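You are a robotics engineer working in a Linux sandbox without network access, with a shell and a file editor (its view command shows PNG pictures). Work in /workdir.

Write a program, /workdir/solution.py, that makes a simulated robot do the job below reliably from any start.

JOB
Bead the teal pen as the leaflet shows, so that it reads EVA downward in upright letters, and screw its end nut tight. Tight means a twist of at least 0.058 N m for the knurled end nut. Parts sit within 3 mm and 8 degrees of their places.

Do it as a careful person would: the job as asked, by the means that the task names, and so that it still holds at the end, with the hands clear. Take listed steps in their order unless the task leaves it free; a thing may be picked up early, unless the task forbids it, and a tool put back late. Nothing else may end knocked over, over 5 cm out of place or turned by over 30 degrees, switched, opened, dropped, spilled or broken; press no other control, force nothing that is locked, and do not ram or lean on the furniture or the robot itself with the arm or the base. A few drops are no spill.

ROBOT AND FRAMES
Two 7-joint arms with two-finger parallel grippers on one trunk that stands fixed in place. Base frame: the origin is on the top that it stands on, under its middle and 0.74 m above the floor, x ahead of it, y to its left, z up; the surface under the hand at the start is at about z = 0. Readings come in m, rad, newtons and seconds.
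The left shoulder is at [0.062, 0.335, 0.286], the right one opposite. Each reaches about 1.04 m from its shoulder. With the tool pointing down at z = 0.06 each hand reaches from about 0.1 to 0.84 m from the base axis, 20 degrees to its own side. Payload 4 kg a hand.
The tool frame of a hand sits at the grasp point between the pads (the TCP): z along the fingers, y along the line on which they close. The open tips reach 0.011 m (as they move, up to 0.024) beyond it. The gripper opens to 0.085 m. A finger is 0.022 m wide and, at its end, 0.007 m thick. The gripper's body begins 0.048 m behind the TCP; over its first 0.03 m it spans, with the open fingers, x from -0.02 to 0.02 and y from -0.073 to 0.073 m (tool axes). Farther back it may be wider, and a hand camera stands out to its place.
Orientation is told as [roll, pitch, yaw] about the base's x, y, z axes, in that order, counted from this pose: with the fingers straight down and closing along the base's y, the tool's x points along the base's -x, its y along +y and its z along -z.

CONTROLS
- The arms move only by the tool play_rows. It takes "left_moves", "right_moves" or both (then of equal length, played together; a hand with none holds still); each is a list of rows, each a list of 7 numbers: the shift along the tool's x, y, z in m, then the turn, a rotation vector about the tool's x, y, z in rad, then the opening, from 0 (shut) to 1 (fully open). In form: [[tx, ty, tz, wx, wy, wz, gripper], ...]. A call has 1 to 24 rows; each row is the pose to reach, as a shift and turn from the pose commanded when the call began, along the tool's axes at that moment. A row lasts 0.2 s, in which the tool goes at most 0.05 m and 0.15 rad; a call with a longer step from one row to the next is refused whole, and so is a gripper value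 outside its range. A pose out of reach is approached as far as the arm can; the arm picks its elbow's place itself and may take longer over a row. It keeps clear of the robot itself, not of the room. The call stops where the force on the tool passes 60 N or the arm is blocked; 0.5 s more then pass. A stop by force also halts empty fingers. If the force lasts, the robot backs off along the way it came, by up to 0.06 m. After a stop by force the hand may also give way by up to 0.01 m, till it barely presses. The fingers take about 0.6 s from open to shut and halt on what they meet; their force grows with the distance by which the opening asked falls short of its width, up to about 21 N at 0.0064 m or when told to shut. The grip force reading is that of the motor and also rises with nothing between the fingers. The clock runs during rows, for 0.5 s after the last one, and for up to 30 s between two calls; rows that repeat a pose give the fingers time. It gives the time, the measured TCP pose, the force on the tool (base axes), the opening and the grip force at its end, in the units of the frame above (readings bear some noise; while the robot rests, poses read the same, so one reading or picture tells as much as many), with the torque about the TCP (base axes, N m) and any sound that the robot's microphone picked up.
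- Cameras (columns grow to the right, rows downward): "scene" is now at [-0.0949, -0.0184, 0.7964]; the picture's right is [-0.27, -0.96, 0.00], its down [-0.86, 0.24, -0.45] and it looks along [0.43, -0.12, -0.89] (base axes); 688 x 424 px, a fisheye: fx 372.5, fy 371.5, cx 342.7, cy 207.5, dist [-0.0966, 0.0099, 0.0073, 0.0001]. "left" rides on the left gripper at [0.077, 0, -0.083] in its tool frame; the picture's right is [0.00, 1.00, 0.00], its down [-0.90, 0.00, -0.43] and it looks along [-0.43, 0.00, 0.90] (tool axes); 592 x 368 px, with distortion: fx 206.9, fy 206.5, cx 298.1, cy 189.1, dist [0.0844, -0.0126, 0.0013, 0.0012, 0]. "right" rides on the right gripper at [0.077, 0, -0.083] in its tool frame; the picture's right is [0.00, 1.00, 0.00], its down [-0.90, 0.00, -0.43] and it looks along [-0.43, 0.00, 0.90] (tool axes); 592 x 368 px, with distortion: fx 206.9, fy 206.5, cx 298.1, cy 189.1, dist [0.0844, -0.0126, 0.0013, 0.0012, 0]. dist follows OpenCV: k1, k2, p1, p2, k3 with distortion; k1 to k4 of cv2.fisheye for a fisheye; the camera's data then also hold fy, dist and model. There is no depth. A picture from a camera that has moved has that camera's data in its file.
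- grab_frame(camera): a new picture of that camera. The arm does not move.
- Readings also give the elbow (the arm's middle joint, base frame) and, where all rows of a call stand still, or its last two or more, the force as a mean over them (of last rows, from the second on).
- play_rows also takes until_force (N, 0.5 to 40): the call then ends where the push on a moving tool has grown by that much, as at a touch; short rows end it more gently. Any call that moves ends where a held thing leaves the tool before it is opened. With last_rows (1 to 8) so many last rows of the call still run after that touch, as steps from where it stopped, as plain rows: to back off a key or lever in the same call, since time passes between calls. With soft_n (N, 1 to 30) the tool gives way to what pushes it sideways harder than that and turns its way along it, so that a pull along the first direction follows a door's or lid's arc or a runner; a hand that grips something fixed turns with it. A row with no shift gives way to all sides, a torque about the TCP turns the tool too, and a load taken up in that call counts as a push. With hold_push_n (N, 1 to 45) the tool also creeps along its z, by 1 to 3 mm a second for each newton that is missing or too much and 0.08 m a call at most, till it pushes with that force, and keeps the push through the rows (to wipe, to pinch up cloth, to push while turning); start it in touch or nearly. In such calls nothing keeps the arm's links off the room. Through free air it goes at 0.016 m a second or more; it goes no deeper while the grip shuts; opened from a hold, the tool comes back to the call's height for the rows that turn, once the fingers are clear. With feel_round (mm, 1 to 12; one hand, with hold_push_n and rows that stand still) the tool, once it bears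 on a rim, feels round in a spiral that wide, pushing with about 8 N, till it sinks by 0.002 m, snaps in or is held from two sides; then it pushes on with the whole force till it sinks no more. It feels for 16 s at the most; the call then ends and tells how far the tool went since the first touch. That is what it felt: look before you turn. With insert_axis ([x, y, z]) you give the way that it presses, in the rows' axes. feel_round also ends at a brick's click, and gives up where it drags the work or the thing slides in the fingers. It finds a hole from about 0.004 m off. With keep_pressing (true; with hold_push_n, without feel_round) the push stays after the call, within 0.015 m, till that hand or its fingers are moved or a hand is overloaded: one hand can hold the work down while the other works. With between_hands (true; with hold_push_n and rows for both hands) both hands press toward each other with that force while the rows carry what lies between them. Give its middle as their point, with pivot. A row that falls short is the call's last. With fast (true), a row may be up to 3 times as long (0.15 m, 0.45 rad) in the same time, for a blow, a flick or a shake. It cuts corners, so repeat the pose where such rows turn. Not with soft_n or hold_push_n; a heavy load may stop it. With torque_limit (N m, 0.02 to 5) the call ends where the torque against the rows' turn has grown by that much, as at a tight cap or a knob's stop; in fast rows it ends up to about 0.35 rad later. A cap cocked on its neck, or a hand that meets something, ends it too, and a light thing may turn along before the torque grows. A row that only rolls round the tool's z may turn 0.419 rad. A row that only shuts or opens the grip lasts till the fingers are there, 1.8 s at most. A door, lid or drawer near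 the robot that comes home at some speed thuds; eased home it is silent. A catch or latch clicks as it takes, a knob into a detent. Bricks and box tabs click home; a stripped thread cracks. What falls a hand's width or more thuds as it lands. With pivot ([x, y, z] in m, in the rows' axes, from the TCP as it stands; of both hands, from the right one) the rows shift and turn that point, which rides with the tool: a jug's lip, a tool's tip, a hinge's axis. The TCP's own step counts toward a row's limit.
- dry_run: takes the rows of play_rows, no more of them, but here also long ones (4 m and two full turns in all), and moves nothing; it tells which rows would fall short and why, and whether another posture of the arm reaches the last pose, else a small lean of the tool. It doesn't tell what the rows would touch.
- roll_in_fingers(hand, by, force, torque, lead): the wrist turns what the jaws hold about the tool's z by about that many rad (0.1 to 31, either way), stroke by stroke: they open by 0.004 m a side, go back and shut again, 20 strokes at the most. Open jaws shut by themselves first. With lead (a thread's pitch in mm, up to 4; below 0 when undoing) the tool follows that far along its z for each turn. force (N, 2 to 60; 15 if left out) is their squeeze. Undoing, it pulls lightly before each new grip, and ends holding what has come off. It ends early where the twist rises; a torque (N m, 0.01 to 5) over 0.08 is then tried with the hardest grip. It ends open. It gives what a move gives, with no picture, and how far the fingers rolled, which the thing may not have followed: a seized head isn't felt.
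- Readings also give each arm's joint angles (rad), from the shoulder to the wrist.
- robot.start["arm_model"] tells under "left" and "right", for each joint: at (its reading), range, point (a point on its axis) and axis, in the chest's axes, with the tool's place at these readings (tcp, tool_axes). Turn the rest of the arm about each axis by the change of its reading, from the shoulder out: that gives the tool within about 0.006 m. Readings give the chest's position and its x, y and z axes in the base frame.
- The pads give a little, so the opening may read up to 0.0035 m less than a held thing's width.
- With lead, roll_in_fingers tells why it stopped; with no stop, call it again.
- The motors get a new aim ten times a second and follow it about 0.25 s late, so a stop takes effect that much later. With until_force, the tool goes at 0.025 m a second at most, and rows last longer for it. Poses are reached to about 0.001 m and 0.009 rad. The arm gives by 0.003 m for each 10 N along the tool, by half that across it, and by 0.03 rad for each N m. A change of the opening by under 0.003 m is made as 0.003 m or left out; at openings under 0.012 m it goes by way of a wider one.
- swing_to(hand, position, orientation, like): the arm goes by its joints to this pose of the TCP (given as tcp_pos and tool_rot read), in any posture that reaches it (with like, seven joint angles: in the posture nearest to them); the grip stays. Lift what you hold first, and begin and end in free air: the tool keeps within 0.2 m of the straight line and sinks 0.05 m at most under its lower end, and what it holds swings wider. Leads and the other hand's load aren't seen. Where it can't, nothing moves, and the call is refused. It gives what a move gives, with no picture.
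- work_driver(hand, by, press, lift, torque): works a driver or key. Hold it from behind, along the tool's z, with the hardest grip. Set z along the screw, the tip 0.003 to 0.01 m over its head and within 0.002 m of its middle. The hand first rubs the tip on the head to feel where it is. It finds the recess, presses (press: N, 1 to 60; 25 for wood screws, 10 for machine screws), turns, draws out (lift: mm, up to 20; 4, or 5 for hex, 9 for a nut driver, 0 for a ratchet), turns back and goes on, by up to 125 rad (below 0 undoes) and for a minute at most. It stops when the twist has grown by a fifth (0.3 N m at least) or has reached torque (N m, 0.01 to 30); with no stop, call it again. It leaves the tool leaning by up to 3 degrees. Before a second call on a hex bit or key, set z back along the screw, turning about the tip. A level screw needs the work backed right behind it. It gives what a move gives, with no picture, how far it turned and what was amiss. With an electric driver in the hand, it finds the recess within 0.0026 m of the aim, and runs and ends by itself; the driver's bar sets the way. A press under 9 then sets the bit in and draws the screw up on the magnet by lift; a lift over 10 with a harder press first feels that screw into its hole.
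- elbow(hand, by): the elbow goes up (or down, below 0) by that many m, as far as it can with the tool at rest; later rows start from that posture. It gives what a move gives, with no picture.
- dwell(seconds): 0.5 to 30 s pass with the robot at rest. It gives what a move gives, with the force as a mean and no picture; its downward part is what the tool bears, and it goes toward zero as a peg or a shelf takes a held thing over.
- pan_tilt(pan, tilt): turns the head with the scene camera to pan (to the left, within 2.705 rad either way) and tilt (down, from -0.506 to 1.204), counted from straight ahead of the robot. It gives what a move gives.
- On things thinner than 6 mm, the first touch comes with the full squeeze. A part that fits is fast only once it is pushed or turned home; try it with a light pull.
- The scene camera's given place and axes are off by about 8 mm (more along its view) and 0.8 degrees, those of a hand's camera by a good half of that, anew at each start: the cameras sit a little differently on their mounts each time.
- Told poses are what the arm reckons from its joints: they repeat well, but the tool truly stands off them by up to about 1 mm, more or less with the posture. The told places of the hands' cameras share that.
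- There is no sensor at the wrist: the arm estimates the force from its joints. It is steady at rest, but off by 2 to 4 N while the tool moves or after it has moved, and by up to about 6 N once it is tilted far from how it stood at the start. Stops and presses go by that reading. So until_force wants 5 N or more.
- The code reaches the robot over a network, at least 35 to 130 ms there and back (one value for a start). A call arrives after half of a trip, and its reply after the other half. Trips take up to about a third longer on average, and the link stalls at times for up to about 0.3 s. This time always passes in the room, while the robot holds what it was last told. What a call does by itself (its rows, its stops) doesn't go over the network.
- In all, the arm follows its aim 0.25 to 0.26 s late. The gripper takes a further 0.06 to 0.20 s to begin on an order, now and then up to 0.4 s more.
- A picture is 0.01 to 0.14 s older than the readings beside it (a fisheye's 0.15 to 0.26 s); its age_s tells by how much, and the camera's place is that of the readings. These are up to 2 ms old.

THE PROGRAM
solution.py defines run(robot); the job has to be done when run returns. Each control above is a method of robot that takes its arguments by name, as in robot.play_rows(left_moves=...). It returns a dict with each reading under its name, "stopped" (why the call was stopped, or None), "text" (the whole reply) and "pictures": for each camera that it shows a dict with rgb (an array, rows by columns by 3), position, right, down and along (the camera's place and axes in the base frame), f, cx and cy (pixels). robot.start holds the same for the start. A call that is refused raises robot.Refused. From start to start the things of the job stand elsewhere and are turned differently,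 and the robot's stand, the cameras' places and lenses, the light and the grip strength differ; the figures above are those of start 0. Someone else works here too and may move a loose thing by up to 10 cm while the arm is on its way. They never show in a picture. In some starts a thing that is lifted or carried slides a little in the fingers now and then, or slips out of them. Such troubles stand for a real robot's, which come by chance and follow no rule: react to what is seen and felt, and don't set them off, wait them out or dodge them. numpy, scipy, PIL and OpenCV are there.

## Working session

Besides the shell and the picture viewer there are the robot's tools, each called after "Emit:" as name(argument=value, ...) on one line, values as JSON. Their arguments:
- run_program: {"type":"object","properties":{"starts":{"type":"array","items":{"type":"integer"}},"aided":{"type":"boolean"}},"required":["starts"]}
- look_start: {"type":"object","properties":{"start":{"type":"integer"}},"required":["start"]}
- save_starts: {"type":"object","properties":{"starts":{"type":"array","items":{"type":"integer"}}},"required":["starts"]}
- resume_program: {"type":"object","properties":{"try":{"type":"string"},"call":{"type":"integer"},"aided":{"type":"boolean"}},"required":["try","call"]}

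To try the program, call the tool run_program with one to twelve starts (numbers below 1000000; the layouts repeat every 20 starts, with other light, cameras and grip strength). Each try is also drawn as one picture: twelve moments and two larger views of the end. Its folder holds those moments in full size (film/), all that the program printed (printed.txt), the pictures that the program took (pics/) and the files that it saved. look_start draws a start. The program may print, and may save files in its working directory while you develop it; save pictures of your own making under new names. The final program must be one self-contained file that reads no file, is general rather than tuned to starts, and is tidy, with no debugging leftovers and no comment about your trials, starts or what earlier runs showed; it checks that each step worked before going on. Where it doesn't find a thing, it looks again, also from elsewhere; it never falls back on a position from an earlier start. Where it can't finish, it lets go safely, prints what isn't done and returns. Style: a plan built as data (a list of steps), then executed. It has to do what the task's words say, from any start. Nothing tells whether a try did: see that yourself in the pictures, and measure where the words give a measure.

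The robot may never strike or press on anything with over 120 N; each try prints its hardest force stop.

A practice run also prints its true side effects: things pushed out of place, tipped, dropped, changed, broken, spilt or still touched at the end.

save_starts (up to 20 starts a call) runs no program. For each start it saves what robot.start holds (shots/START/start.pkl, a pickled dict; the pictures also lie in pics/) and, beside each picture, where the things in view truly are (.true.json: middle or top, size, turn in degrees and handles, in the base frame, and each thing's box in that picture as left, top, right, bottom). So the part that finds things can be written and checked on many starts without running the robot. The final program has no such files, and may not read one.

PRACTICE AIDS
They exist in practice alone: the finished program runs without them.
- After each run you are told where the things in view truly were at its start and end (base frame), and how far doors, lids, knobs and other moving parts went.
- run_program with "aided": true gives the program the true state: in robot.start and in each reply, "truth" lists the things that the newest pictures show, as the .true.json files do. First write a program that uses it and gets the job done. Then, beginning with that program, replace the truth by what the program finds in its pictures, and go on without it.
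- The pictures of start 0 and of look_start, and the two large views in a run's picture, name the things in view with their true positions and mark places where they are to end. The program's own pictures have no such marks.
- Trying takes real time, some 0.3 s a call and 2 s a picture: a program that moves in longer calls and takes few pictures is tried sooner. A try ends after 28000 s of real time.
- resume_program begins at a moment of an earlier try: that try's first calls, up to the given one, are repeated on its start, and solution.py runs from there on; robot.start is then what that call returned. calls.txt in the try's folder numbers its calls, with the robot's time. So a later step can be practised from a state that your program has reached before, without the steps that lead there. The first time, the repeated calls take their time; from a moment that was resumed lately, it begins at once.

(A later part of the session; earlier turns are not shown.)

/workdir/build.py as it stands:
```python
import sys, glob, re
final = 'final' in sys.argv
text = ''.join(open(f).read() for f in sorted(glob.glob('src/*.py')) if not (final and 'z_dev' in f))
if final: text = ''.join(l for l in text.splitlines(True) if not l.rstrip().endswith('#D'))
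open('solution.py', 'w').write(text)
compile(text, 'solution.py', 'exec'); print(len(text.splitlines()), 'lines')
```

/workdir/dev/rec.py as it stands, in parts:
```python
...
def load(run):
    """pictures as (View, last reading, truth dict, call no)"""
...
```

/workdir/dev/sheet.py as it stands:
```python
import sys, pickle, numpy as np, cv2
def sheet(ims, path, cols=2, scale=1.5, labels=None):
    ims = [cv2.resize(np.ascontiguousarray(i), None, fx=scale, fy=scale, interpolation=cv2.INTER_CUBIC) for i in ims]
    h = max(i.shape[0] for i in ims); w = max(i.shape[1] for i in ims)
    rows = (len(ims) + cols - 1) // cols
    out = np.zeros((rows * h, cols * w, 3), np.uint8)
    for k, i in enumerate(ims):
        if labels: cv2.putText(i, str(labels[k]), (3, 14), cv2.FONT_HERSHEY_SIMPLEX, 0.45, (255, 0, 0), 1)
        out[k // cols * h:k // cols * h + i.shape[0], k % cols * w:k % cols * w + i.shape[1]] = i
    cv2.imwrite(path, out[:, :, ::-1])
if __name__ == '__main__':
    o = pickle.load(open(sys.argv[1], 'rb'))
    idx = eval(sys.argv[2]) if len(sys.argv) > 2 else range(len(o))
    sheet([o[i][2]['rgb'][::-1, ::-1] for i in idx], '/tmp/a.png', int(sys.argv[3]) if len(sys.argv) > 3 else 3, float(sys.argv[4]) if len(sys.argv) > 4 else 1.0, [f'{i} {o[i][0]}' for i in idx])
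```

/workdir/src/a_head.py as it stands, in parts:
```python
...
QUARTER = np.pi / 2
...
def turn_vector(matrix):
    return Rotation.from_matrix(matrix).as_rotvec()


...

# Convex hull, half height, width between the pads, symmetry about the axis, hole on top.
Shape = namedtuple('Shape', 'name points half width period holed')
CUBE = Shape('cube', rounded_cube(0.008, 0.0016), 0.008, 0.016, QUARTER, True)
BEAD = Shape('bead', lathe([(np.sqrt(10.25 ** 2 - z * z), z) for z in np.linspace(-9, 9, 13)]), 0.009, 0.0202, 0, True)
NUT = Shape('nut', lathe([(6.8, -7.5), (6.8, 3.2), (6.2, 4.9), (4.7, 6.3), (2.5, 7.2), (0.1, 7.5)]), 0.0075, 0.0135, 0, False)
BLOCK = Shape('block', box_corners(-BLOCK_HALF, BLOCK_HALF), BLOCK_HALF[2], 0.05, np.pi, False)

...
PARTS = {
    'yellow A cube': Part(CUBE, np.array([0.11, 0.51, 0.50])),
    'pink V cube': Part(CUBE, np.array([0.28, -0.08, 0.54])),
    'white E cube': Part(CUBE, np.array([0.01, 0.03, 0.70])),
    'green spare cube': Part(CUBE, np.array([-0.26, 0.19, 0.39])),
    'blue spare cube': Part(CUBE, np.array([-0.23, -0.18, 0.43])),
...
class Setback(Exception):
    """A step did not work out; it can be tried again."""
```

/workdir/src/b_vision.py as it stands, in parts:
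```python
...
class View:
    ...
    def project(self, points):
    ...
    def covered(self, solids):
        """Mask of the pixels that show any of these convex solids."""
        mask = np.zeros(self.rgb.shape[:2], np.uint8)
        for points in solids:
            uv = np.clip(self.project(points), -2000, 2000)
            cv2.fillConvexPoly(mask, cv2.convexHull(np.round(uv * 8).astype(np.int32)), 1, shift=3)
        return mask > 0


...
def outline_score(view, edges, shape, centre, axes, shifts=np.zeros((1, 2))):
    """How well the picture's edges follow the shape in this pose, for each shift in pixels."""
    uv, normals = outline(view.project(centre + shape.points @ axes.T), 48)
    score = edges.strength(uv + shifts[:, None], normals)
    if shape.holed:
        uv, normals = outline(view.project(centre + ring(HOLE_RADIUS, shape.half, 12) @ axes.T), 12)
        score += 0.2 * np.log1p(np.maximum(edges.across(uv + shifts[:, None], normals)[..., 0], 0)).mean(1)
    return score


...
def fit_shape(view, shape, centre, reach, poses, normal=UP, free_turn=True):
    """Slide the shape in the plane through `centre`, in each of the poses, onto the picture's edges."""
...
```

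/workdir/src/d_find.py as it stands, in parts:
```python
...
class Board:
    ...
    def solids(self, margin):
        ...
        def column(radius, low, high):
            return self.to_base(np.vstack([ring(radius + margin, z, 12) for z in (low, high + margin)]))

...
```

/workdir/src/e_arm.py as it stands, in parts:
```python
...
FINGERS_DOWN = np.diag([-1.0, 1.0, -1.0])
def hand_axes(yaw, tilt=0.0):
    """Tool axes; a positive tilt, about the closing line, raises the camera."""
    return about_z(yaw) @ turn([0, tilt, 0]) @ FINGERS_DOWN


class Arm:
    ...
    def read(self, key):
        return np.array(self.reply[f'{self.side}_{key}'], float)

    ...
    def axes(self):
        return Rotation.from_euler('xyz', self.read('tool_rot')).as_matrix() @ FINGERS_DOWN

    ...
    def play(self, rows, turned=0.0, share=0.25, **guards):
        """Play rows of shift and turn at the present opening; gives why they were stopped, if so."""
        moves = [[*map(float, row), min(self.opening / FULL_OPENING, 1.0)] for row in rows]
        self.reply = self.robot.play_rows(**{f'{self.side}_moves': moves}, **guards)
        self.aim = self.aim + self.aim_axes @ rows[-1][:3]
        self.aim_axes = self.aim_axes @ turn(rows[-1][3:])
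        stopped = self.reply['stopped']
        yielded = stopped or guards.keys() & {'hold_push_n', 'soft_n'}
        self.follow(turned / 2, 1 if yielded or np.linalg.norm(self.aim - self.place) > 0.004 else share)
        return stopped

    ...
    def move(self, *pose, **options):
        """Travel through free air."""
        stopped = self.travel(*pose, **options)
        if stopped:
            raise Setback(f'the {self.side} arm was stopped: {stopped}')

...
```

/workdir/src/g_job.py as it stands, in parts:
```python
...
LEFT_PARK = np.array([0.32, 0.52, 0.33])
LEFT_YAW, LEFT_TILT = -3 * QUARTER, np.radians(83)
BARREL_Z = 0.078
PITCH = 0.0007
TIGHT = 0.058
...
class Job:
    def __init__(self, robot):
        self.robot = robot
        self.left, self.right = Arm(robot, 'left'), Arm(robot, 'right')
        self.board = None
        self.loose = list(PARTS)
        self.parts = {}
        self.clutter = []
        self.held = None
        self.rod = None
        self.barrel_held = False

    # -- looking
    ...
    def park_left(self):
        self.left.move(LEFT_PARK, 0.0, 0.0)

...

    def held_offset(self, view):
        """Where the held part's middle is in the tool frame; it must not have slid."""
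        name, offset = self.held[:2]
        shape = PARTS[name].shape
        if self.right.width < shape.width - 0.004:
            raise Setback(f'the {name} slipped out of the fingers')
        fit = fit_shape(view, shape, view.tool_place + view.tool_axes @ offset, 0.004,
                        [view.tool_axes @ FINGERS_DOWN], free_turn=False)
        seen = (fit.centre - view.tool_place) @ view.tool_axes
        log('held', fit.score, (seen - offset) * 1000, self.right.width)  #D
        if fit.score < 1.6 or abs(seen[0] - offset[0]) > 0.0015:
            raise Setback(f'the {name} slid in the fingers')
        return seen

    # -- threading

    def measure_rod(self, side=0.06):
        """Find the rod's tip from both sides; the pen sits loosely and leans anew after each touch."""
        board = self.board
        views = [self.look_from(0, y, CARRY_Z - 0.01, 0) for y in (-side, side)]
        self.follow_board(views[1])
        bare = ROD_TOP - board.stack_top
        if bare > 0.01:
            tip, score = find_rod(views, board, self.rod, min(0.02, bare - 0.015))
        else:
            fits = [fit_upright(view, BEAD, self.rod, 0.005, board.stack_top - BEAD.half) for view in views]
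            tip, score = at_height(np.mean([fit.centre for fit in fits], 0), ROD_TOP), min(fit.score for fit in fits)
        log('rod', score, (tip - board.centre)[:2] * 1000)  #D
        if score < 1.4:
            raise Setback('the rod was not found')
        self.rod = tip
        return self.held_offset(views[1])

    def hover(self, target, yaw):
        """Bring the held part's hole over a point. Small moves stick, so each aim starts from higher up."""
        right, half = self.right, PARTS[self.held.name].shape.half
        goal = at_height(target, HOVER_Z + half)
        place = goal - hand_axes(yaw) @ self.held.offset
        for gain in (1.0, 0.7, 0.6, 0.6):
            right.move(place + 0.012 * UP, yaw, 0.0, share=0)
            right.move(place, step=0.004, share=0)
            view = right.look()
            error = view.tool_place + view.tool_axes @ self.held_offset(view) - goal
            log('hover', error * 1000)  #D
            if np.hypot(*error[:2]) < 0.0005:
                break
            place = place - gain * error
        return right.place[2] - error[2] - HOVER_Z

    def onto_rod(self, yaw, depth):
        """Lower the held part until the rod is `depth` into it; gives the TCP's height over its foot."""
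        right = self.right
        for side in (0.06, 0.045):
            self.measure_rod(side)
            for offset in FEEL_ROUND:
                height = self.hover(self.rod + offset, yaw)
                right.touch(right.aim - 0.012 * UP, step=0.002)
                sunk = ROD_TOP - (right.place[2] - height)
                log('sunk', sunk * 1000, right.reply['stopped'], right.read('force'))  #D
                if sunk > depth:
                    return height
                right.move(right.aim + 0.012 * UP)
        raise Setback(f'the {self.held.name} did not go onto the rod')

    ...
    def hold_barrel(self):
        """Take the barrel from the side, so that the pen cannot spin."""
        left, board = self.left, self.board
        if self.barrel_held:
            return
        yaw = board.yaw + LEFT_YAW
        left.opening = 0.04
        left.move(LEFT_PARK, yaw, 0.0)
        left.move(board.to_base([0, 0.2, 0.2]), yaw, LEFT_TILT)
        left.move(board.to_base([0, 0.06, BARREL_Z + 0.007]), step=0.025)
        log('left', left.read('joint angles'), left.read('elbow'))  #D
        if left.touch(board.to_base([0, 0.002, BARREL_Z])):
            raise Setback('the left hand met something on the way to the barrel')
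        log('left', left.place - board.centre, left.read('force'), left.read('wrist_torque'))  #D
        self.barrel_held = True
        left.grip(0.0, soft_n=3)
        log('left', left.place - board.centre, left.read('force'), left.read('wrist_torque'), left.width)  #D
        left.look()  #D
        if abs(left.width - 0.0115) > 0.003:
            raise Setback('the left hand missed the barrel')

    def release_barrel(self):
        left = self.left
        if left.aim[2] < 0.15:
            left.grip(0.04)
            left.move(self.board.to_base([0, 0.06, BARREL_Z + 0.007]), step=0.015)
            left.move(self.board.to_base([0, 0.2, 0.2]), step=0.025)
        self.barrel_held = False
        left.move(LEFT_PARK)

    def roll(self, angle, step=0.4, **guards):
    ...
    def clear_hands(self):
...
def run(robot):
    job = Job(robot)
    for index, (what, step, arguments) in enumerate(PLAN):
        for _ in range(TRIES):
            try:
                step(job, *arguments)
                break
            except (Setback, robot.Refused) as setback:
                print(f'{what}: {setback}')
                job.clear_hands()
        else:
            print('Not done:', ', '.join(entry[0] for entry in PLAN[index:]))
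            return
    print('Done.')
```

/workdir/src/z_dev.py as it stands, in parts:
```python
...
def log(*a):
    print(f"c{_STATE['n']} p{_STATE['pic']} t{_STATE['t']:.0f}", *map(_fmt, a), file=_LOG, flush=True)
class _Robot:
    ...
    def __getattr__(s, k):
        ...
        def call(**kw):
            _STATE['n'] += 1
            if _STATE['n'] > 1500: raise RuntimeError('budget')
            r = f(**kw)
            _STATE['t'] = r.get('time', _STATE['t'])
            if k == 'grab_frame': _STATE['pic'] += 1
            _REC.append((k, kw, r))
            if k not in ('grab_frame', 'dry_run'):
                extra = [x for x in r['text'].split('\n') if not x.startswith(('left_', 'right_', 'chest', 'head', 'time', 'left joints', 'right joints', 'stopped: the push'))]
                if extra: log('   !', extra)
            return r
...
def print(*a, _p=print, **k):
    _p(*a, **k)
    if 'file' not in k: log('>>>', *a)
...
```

View /tmp/a.png

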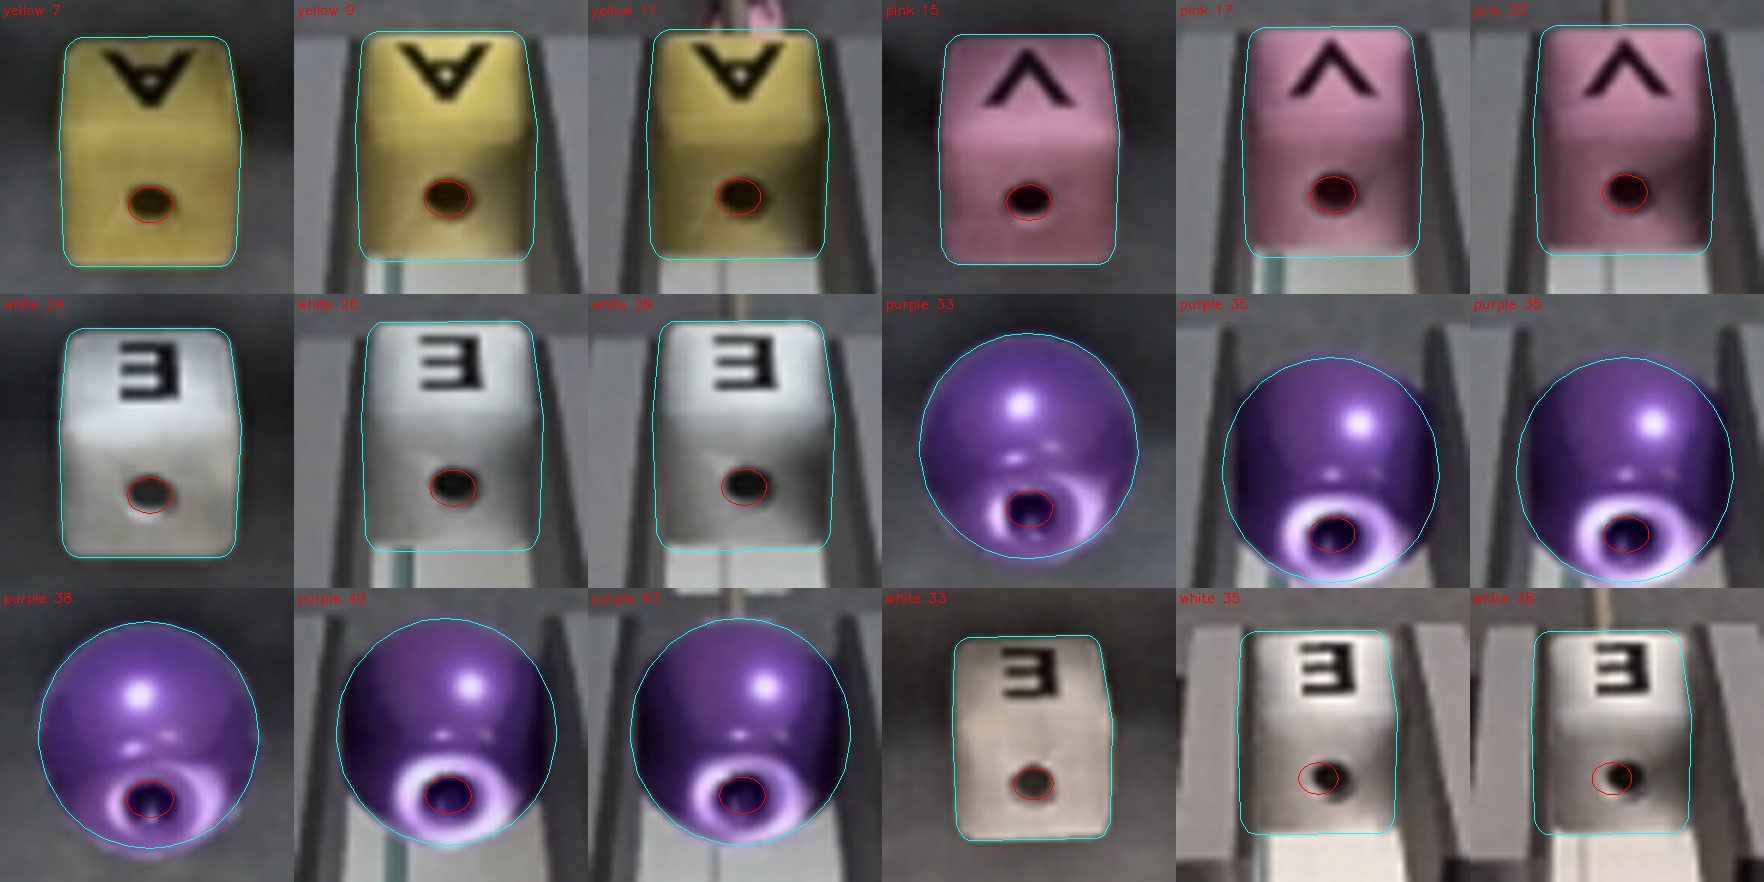

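```bash
cd /workdir; cat > /tmp/t7.py <<'E'
exec(open('/workdir/dev/rec.py').read())
for run in ('013_start43','013_start46'):
    P,rec=load(run)
    for i,(k,kw,r) in enumerate(rec):
        if 'left_moves' in kw: print(i+1,len(kw['left_moves']),np.array(kw['left_moves'][-1]),r['left_joint angles'],r['left_tool_rot'],r['left_elbow'])
    A=[]
    for v,l,T,c in P:
        R=Rotation.from_euler('xyz',l['right_tool_rot']).as_matrix()@FINGERS_DOWN
        A.append(np.r_[np.degrees(l['right_tool_rot'][2]),(v.tool_place-l['right_tcp_pos'])@R*1e3,(v.tool_place-l['right_tcp_pos'])*1e3,turn_vector(R.T@v.tool_axes)*1e3,l['right_joint angles'][6]-l['right_tool_rot'][2],l['right_tcp_pos'][:2]])
    A=np.array(A); print(A[[0,2,3,6,13,27,29,30]]); print(A.mean(0),A.std(0))
print([x for x in rec[-2][2]['text'].split('\n') if 'reach' in x][0][:700])
s=pickle.load(open('shots/2/start.pkl','rb')); print(s['arm_model']['left']['range'],s['arm_model']['right']['range'])
E
python3 /tmp/t7.py
```

```text
1 7 [ 0.13  0.22  0.01  0.    0.   -0.    1.  ] [-1.658, 0.747, -1.92, 1.723, 0.698, 1.689, 2.869] [0.0, 0.0, -0.002] [0.0222, 0.6089, 0.5989]
112 1 [ 0.  0.  0. -0.  0.  0.  1.] [-1.656, 0.747, -1.92, 1.723, 0.7, 1.691, 2.868] [0.002, 0.002, -0.002] [0.022, 0.6091, 0.5991]
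158 18 [-0.    0.    0.   -0.   -0.    2.42  0.47] [-1.398, 1.079, -2.241, 1.738, 0.895, 2.051, 3.061] [0.003, 0.0, -0.604] [0.1079, 0.6959, 0.4891]
159 1 [ 0.   -0.   -0.    0.    0.    0.    0.47] [-1.398, 1.077, -2.239, 1.738, 0.895, 2.051, 3.06] [0.004, 0.003, -0.602] [0.1081, 0.695, 0.4899]
[[   0.      0.18    0.44    0.28   -0.18    0.44   -0.28   -0.54   -0.22   -0.84    2.24    0.36   -0.02]
 [ -90.58    0.82   -0.11   -0.11   -0.11    0.82    0.11   -0.86    0.07   -1.77    2.35    0.31   -0.07]
 [-176.7     0.1    -1.17    0.41    0.03    1.18   -0.41   -0.29    1.5    -1.04    2.25    0.29    0.03]
 [ -37.07    0.58    0.25    0.32   -0.31    0.55   -0.32   -0.01    0.1    -1.06    1.89    0.28    0.18]
 [   0.17    0.35    0.68    0.14   -0.36    0.67   -0.14    0.71   -0.12   -1.35    2.12    0.34    0.03]
 [   0.17    0.74    0.57    0.02   -0.74    0.57   -0.02   -1.22   -0.14   -1.35    2.06    0.32    0.03]
 [   0.17    0.53    0.84    0.22   -0.54    0.84   -0.22   -0.91   -0.14   -1.33    2.06    0.32    0.03]
 [   0.23    0.42    0.97    0.11   -0.43    0.97   -0.11   -1.14   -1.24   -0.03    1.97    0.31    0.09]]
[-13.92   0.57   0.56   0.11  -0.46   0.72  -0.11  -0.09  -0.22  -0.77   2.06   0.32   0.04] [31.18  0.21  0.36  0.19  0.19  0.21  0.19  1.16  0.99  0.7   0.14  0.04  0.06]
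1 11 [0.04 0.43 0.01 0.   0.   0.   1.  ] [1.295, -0.585, 1.272, 1.775, 0.555, 1.56, 3.058] [0.0, 0.0, 0.0] [0.008, 0.5512, 0.6401]
173 18 [0.   0.   0.   0.   0.   2.42 0.47] [1.681, -1.079, 0.864, 1.78, 0.862, 2.049, 3.058] [0.005, -0.002, -0.599] [0.108, 0.695, 0.489]
174 1 [ 0.   -0.   -0.    0.   -0.    0.    0.47] [1.679, -1.075, 0.864, 1.782, 0.86, 2.047, 3.054] [0.005, 0.0, -0.597] [0.107, 0.6949, 0.4897]
[[   0.      0.87    0.52    0.38   -0.87    0.52   -0.38   -1.39   -0.31   -0.05    1.81    0.36   -0.02]
 [ -90.99    0.81   -0.42    0.08   -0.4     0.82   -0.08    0.61    0.95    0.93    2.39    0.32   -0.16]
 [-176.99   -0.19   -0.51    0.27   -0.22    0.5    -0.27    0.16    0.35   -0.22    2.11    0.3    -0.06]
 [   0.4     1.11    0.63    0.52   -1.12    0.62   -0.52   -0.42   -1.01    1.95    1.79    0.39   -0.2 ]
 [   0.8     0.9     0.28   -0.03   -0.9     0.27    0.03   -1.12    0.55    1.19    1.7     0.31   -0.07]
 [  99.52   -0.13    0.62    0.35   -0.64    0.09   -0.32   -0.5    -1.37    1.26   -3.44    0.33   -0.12]
 [-156.82    0.06   -0.86    0.07   -0.29    0.81   -0.07    1.32    1.67    0.08    2.31    0.38   -0.17]
 [-161.     -0.17   -0.83    0.28   -0.44    0.73   -0.28    1.4    -0.22    0.3     2.29    0.38   -0.17]]
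[-13.77   0.87   0.29   0.26  -0.88   0.48  -0.26  -0.85   0.34   0.58   1.6    0.32  -0.07] [48.24  0.38  0.4   0.17  0.27  0.24  0.17  0.98  0.75  0.89  1.04  0.04  0.07]
left hand out of reach, approached as far as the arm can: row 5 (row 5: joint 6, 7 at its end (1 is at the shoulder); short by 0.002 m and 0.07 rad)
[[-3.05433, 3.05433], [-2.19911, 2.19911], [-3.05433, 3.05433], [0.03491, 2.53073], [-3.05433, 3.05433], [-2.04204, 2.04204], [-3.05433, 3.05433]] [[-3.05433, 3.05433], [-2.19911, 2.19911], [-3.05433, 3.05433], [0.03491, 2.53073], [-3.05433, 3.05433], [-2.04204, 2.04204], [-3.05433, 3.05433]]
```

```bash
cd /workdir; grep -h " block " runs/013_start4*/log.txt | awk '{printf "%s %s %s; ", $5,$6,$7}'; echo; grep -h "close\|on pen" runs/013_start46/log.txt | cut -d' ' -f2,4- | head -24
python3 - <<'E'
import re
def sub(f,a,b,n=1):
    s=open(f).read(); assert s.count(a)>=1,(f,a); open(f,'w').write(s.replace(a,b) if n==0 else s.replace(a,b,n))
sub('src/b_vision.py','''            uv = np.clip(self.project(points), -2000, 2000)
            cv2.fillConvexPoly(mask, cv2.convexHull(np.round(uv * 8).astype(np.int32)), 1, shift=3)
''','''            uv = np.clip(self.project(points[(points - self.place) @ self.axes[:, 2] > 0.005]), -2000, 2000)
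            if len(uv) > 2:
                cv2.fillConvexPoly(mask, cv2.convexHull(np.round(uv * 8).astype(np.int32)), 1, shift=3)
''')
sub('src/d_find.py',"for z in (low, high + margin)]","for z in np.linspace(low, high + margin, 8)]")
sub('src/b_vision.py',"score += 0.2 * np.log1p(","score += shape.holed * np.log1p(")
sub('src/a_head.py',"0.016, QUARTER, True)","0.016, QUARTER, 0.2)")
sub('src/a_head.py',"0.0202, 0, True)","0.020, 0, 0.2)")
sub('src/a_head.py',"0.0135, 0, False)","0.0137, 0, 0)")
sub('src/a_head.py',"np.pi, False)","np.pi, 0)")
sub('src/a_head.py',"symmetry about the axis, hole on top.","symmetry about the axis, weight of the hole in a fit.")
s=open('src/g_job.py').read()
i=s.index('    def held_offset'); j=s.index('    # -- threading')
s=s[:i]+'''    def held_offset(self, view):
        """Where the held part's middle is in the tool frame; it must not have slid."""
        name, offset = self.held[:2]
        shape = PARTS[name].shape
        if self.right.width < shape.width - 0.004:
            raise Setback(f'the {name} slipped out of the fingers')
        fit = fit_shape(view, shape._replace(holed=4 * shape.holed), view.tool_place + view.tool_axes @ offset, 0.003,
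                        [view.tool_axes @ FINGERS_DOWN], normal=view.tool_axes[:, 0], free_turn=False)
        seen = (fit.centre - view.tool_place) @ view.tool_axes
        log('held', fit.score, (seen - offset) * 1000, self.right.width)  #D
        if fit.score < 1.6 or abs(seen[2] - offset[2] - SQUEEZE_OUT) > 0.0018:
            raise Setback(f'the {name} slid in the fingers')
        if shape.holed:
            self.midline = np.clip(seen[1], -0.001, 0.001)
        return np.array([offset[0], self.midline, seen[2]])

'''+s[j:]
open('src/g_job.py','w').write(s)
sub('src/g_job.py',"PITCH = 0.0007","SQUEEZE_OUT = 0.0007\nPITCH = 0.0007")
sub('src/g_job.py',"        self.rod = None\n","        self.rod = None\n        self.midline = 0.0\n")
sub('src/g_job.py',"-3 * QUARTER, np","QUARTER, np")
sub('src/g_job.py',"self.left.move(LEFT_PARK, 0.0, 0.0)","self.left.move(LEFT_PARK, LEFT_YAW, 0.0)")
sub('src/g_job.py',"        left.move(LEFT_PARK, yaw, 0.0)\n","")
sub('src/g_job.py',"        left.move(LEFT_PARK)\n","        self.park_left()\n")
sub('src/g_job.py',"        return self.held_offset(views[1])\n","        self.slack = self.right.place - views[1].tool_place + views[1].tool_axes @ (self.held.offset - self.held_offset(views[1]))\n")
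sub('src/g_job.py',"place = goal - hand_axes(yaw) @ self.held.offset","place = goal - hand_axes(yaw) @ self.held.offset + self.slack")
sub('src/g_job.py','''                print(f'{what}: {setback}')
                job.clear_hands()''','''                print(f'{what}: {setback}')
                try:
                    job.clear_hands()
                except (Setback, robot.Refused) as setback:
                    print(f'clearing the hands: {setback}')''')
sub('src/z_dev.py',"if extra: log('   !', extra)","extra = [x[:110] for x in extra if 'changed by as much' not in x]\n                if extra: log('   !', extra)")
sub('src/e_arm.py',"        stopped = self.reply['stopped']\n","        stopped = self.reply['stopped'] and self.reply['stopped'].split(';')[0].split(': ')[-1]\n")
sub('src/g_job.py',"right.reply['stopped'], right.read('force'))  #D","bool(right.reply['stopped']), right.read('force'))  #D",0)
E
python3 build.py
```

```text
1.922 [0.6483 0.1491]; 1.897 [0.2964 -0.2088]; 1.982 [0.0349 0.0308]; 1.808 [0.5163 -0.2636]; 1.784 [-0.0607 0.1254]; 1.73 [-0.2536 0.3371]; 1.865 [-0.0554 -0.2866]; 1.773 [0.0934 0.4676]; 1.778 [0.5845 -0.3411]; 1.758 [0.0248 0.2806]; 1.879 [0.0685 -0.2372]; 1.901 [-0.389 0.0808]; 1.885 [-0.2646 0.1203]; 1.928 [0.2452 0.217]; 1.985 [0.3568 0.2592]; 1.875 [0.0793 0.1581]; 1.824 [0.2106 0.3309]; 1.817 [-0.0258 0.201]; 1.83 [0.1691 0.43]; 1.822 [0.3215 0.1326]; 1.793 [0.1314 0.2421]; 1.818 [-0.0535 0.3186]; 1.939 [0.0104 -0.0117]; 
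p6 close 0.4248 misfit 31 moved [2.65 1.98] 11.79
p8 close 2.985 misfit 0.03015 moved [0.2949 0.2307] 3.59
p9 close 2.761 misfit 3.558 moved [0.1035 -0.0666] 1.222
p16 on pen 2.772 [-0.10 -1.20] -0.4286 [0.0529 0.4782 0.6132] 1.408
p18 close 2.717 misfit 1.597 moved [0.1988 -0.0485] 0.4067
p19 close 2.593 misfit 4.759 moved [-0.0131 -0.3112] 0.8955
p24 on pen 2.442 [1.08 -0.27] 0.8133 [0.2752 -0.0674 0.6452] 0.4298
p26 close 2.839 misfit 4.188 moved [-0.81 0.60] 3.272
p27 close 2.72 misfit 6.298 moved [-0.0786 0.0728] 0.2563
p29 close 2.78 misfit 1.35 moved [-0.0787 -0.2064] 3.988
p30 close 2.765 misfit 0.3635 moved [-0.2492 -0.1434] 0.09981
p32 close 2.823 misfit 0.2495 moved [0.0235 0.5759] 3.581
p33 close 2.778 misfit 2.119 moved [0.647 -0.3109] 1.025
p39 on pen 2.46 [0.1621 -0.0549] 1.115 [0.01 0.03 0.78] 0.1968
p41 close 2.491 misfit 1.091 moved [-0.1492 -0.3405] 0
p42 close 2.555 misfit 1.663 moved [0.5892 0.5196] 0
p47 on pen 2.327 [1.71 0.26] 0 [0.3706 -0.5467 0.2839] 2.237
p49 close 2.067 misfit 0.9252 moved [0.1496 -0.227] 0
p50 close 2.087 misfit 1.704 moved [0.1883 -0.1184] 0
1096 lines
```

Emit:
run_program(starts=[42,53,58,59], aided=true)

```text
start 42: the program ran to its end; ended at 213 s after 138 calls; force stops 0; side effects: none; picture: runs/014_start42/film.png
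truly, at the start (base frame, m): yellow letter cube middle [0.412, 0.056, 0.02], turned 175.0 degrees; pink letter cube middle [0.321, 0.081, 0.02], turned 123.0 degrees; white letter cube middle [0.446, -0.127, 0.02], turned -96.0 degrees; purple focal bead middle [0.291, 0.213, 0.021], turned 58.0 degrees; green letter cube middle [0.405, 0.21, 0.02], turned -82.0 degrees; blue letter cube middle [0.415, -0.13, 0.02], turned -104.0 degrees; teal pen middle [0.365, 0.08, 0.094], turned -90.0 degrees; leaflet middle [0.633, 0.098, 0.133], turned -90.0 degrees; grey project board middle [0.365, 0.08, 0.027], turned -90.0 degrees
truly, at the end (base frame, m): yellow letter cube middle [0.364, 0.078, 0.108], turned -180.0 degrees; pink letter cube middle [0.363, 0.078, 0.124], turned -180.0 degrees; white letter cube middle [0.382, 0.022, 0.02], turned -91.0 degrees; purple focal bead middle [0.291, 0.213, 0.021], turned 58.0 degrees; knurled end nut middle [0.23, -0.038, 0.02], turned -41.0 degrees; teal pen middle [0.364, 0.079, 0.094], turned -90.0 degrees; grey project board middle [0.365, 0.08, 0.027], turned -90.0 degrees; blue letter cube middle [0.415, -0.13, 0.02], turned -104.0 degrees; green letter cube middle [0.405, 0.21, 0.02], turned -82.0 degrees; leaflet middle [0.633, 0.098, 0.133], turned -90.0 degrees
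thread the E: the right arm was stopped: the held thing left the tool
thread the E: the fingers met something on the way to the white E cube
thread the E: the fingers met something on the way to the white E cube
thread the E: the fingers met something on the way to the white E cube
Not done: thread the E, thread the focal bead, start the end nut, run the nut down, tighten the nut, take the hands clear

start 53: the program ran to its end; ended at 314 s after 204 calls; force stops 0; side effects: none; picture: runs/014_start53/film.png
truly, at the start (base frame, m): yellow letter cube middle [0.445, -0.176, 0.02], turned 149.0 degrees; pink letter cube middle [0.345, -0.115, 0.02], turned 26.0 degrees; white letter cube middle [0.345, -0.004, 0.02], turned 98.0 degrees; purple focal bead middle [0.295, 0.079, 0.021], turned 139.0 degrees; knurled end nut middle [0.281, 0.132, 0.02], turned -70.0 degrees; teal pen middle [0.365, -0.07, 0.094], turned -90.0 degrees; green letter cube middle [0.405, 0.06, 0.02], turned -82.0 degrees; blue letter cube middle [0.415, -0.28, 0.02], turned -104.0 degrees; leaflet middle [0.628, -0.122, 0.133], turned -91.0 degrees; grey project board middle [0.365, -0.07, 0.027], turned -90.0 degrees
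truly, at the end (base frame, m): yellow letter cube middle [0.367, -0.071, 0.108], turned 173.0 degrees; pink letter cube middle [0.367, -0.072, 0.124], turned -1.0 degrees; white letter cube middle [0.368, -0.072, 0.14], turned 179.0 degrees; purple focal bead middle [0.368, -0.072, 0.157], turned 151.0 degrees; knurled end nut middle [0.368, -0.073, 0.177], turned 38.0 degrees; green letter cube middle [0.405, 0.06, 0.02], turned -82.0 degrees; teal pen middle [0.366, -0.071, 0.094], turned -91.0 degrees; grey project board middle [0.365, -0.07, 0.027], turned -90.0 degrees; leaflet middle [0.628, -0.122, 0.133], turned -91.0 degrees; blue letter cube middle [0.415, -0.28, 0.02], turned -104.0 degrees
start the end nut: the nut did not catch the thread
clearing the hands: the right arm was stopped: the held thing left the tool
start the end nut: the end nut is no longer where it was seen
start the end nut: the end nut is no longer where it was seen
start the end nut: the end nut is no longer where it was seen
Not done: start the end nut, run the nut down, tighten the nut, take the hands clear

start 58: the program ran to its end; ended at 32 s after 25 calls; force stops 0; side effects: none; picture: runs/014_start58/film.png
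truly, at the start (base frame, m): yellow letter cube middle [0.359, -0.229, 0.02], turned 160.0 degrees; pink letter cube middle [0.374, 0.064, 0.02], turned 121.0 degrees; white letter cube middle [0.397, -0.237, 0.02], turned 71.0 degrees; knurled end nut middle [0.255, -0.072, 0.02], turned 160.0 degrees; blue letter cube middle [0.415, -0.33, 0.02], turned -104.0 degrees; teal pen middle [0.365, -0.12, 0.094], turned -90.0 degrees; leaflet middle [0.627, -0.082, 0.133], turned -90.0 degrees; green letter cube middle [0.405, 0.01, 0.02], turned -82.0 degrees; grey project board middle [0.365, -0.12, 0.027], turned -90.0 degrees
truly, at the end (base frame, m): yellow letter cube middle [0.359, -0.229, 0.02], turned 160.0 degrees; pink letter cube middle [0.374, 0.064, 0.02], turned 121.0 degrees; white letter cube middle [0.397, -0.237, 0.02], turned 71.0 degrees; purple focal bead middle [0.232, -0.251, 0.021], turned -74.0 degrees; knurled end nut middle [0.255, -0.072, 0.02], turned 160.0 degrees; teal pen middle [0.365, -0.12, 0.094], turned -90.0 degrees; green letter cube middle [0.405, 0.01, 0.02], turned -82.0 degrees; grey project board middle [0.365, -0.12, 0.027], turned -90.0 degrees; leaflet middle [0.627, -0.082, 0.133], turned -90.0 degrees; blue letter cube middle [0.415, -0.33, 0.02], turned -104.0 degrees
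find the pen and the parts: the right arm fell short of a pose
find the pen and the parts: the right arm fell short of a pose
find the pen and the parts: the right arm fell short of a pose
find the pen and the parts: the right arm fell short of a pose
Not done: find the pen and the parts, thread the A, thread the V, thread the E, thread the focal bead, start the end nut, run the nut down, tighten the nut, take the hands clear

start 59: the program ran to its end; ended at 248 s after 169 calls; force stops 0; side effects: none; picture: runs/014_start59/film.png
truly, at the start (base frame, m): yellow letter cube middle [0.453, -0.127, 0.02], turned -120.0 degrees; pink letter cube middle [0.349, -0.043, 0.02], turned -127.0 degrees; white letter cube middle [0.456, 0.074, 0.02], turned -101.0 degrees; purple focal bead middle [0.279, 0.006, 0.021], turned 148.0 degrees; knurled end nut middle [0.227, 0.002, 0.02], turned 119.0 degrees; blue letter cube middle [0.415, -0.13, 0.02], turned -104.0 degrees; teal pen middle [0.365, 0.08, 0.094], turned -90.0 degrees; leaflet middle [0.638, 0.064, 0.133], turned -90.0 degrees; green letter cube middle [0.405, 0.21, 0.02], turned -82.0 degrees; grey project board middle [0.365, 0.08, 0.027], turned -90.0 degrees
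truly, at the end (base frame, m): yellow letter cube middle [0.366, 0.078, 0.108], turned -91.0 degrees; pink letter cube middle [0.366, 0.077, 0.124], turned -92.0 degrees; white letter cube middle [0.366, 0.076, 0.14], turned -2.0 degrees; purple focal bead middle [0.366, 0.076, 0.157], turned 177.0 degrees; knurled end nut middle [0.366, 0.076, 0.177], turned -109.0 degrees; green letter cube middle [0.405, 0.21, 0.02], turned -82.0 degrees; teal pen middle [0.366, 0.078, 0.094], turned -90.0 degrees; grey project board middle [0.365, 0.08, 0.027], turned -90.0 degrees; leaflet middle [0.638, 0.064, 0.133], turned -90.0 degrees; blue letter cube middle [0.415, -0.13, 0.02], turned -104.0 degrees
start the end nut: the nut did not catch the thread
clearing the hands: the right arm fell short of a pose
start the end nut: the right arm was stopped: the held thing left the tool
start the end nut: the end nut is no longer where it was seen
start the end nut: the end nut is no longer where it was seen
Not done: start the end nut, run the nut down, tighten the nut, take the hands clear
```

```bash
cd /workdir; wc -l src/*.py; ls runs | tail -20; cat src/a_head.py
```

```text
  100 src/a_head.py
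  174 src/b_vision.py
   24 src/c_hand.py
  155 src/d_find.py
  103 src/e_arm.py
   77 src/f_grasp.py
  424 src/g_job.py
   39 src/z_dev.py
 1096 total
010_start3
011_start3
012_start20
012_start21
012_start22
012_start24
012_start25
012_start26
012_start27
012_start28
012_start29
012_start30
012_start31
012_start32
013_start43
013_start46
014_start42
014_start53
014_start58
014_start59
"""Bead the teal pen (A, V, E, focal bead) and screw its end nut tight.

The right hand looks, picks and threads; the left hand keeps the pen from
spinning while the nut is screwed on. Lengths are in metres, in the base frame.
"""
from collections import namedtuple
from itertools import product

import cv2
import numpy as np
from scipy.ndimage import distance_transform_edt
from scipy.optimize import least_squares, linear_sum_assignment, minimize
from scipy.spatial import ConvexHull
from scipy.spatial.transform import Rotation

# The kit.
FELT_Z = 0.012
FELT_HALF = np.array([0.146, 0.336])
BLOCK_HALF = np.array([0.025, 0.030, 0.021])
COLLAR_TOP, COLLAR_RADIUS = 0.100, 0.0065
ROD_TOP, ROD_RADIUS = 0.172, 0.0015
HOLE_RADIUS = 0.002

UP = np.array([0.0, 0.0, 1.0])
QUARTER = np.pi / 2


# ------------------------------------------------------------------ geometry

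def turn(vector):
    return Rotation.from_rotvec(vector).as_matrix()


def turn_vector(matrix):
    return Rotation.from_matrix(matrix).as_rotvec()


def about_z(angle):
    c, s = np.cos(angle), np.sin(angle)
    return np.array([[c, -s, 0], [s, c, 0], [0, 0, 1]])


def unit(vector):
    return np.asarray(vector, float) / np.linalg.norm(vector)


def wrap(angle, period=2 * np.pi):
    return (angle + period / 2) % period - period / 2


def at_height(point, z):
    return np.array([point[0], point[1], z])


def apart(a, b):
    """Distance of two points as seen from above."""
    return float(np.hypot(a[0] - b[0], a[1] - b[1]))


def ring(radius, z, count=24):
    a = np.arange(count) * 2 * np.pi / count
    return np.column_stack([radius * np.cos(a), radius * np.sin(a), np.full(count, z)])


def box_corners(low, high):
    return np.array(np.meshgrid(*zip(low, high))).reshape(3, -1).T


def lathe(profile_mm):
    return np.vstack([ring(radius, z) for radius, z in profile_mm]) / 1000


def rounded_cube(half, corner):
    ball = np.vstack([ring(np.cos(a), np.sin(a), 16) for a in np.radians([-90, -45, 0, 45, 90])])
    return np.vstack([c + corner * ball[(ball * c > -1e-9).all(1)]
                      for c in box_corners([corner - half] * 3, [half - corner] * 3)])


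# Convex hull, half height, width between the pads, symmetry about the axis, weight of the hole in a fit.
Shape = namedtuple('Shape', 'name points half width period holed')
CUBE = Shape('cube', rounded_cube(0.008, 0.0016), 0.008, 0.016, QUARTER, 0.2)
BEAD = Shape('bead', lathe([(np.sqrt(10.25 ** 2 - z * z), z) for z in np.linspace(-9, 9, 13)]), 0.009, 0.020, 0, 0.2)
NUT = Shape('nut', lathe([(6.8, -7.5), (6.8, 3.2), (6.2, 4.9), (4.7, 6.3), (2.5, 7.2), (0.1, 7.5)]), 0.0075, 0.0137, 0, 0)
BLOCK = Shape('block', box_corners(-BLOCK_HALF, BLOCK_HALF), BLOCK_HALF[2], 0.05, np.pi, 0)

# Redness, yellowness and brightness against the felt, as logarithms of ratios.
Part = namedtuple('Part', 'shape colour')
PARTS = {
    'yellow A cube': Part(CUBE, np.array([0.11, 0.51, 0.50])),
    'pink V cube': Part(CUBE, np.array([0.28, -0.08, 0.54])),
    'white E cube': Part(CUBE, np.array([0.01, 0.03, 0.70])),
    'green spare cube': Part(CUBE, np.array([-0.26, 0.19, 0.39])),
    'blue spare cube': Part(CUBE, np.array([-0.23, -0.18, 0.43])),
    'purple bead': Part(BEAD, np.array([0.35, -0.51, 0.03])),
    'end nut': Part(NUT, np.array([0.16, 0.47, 0.02])),
}


class Setback(Exception):
    """A step did not work out; it can be tried again."""
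```

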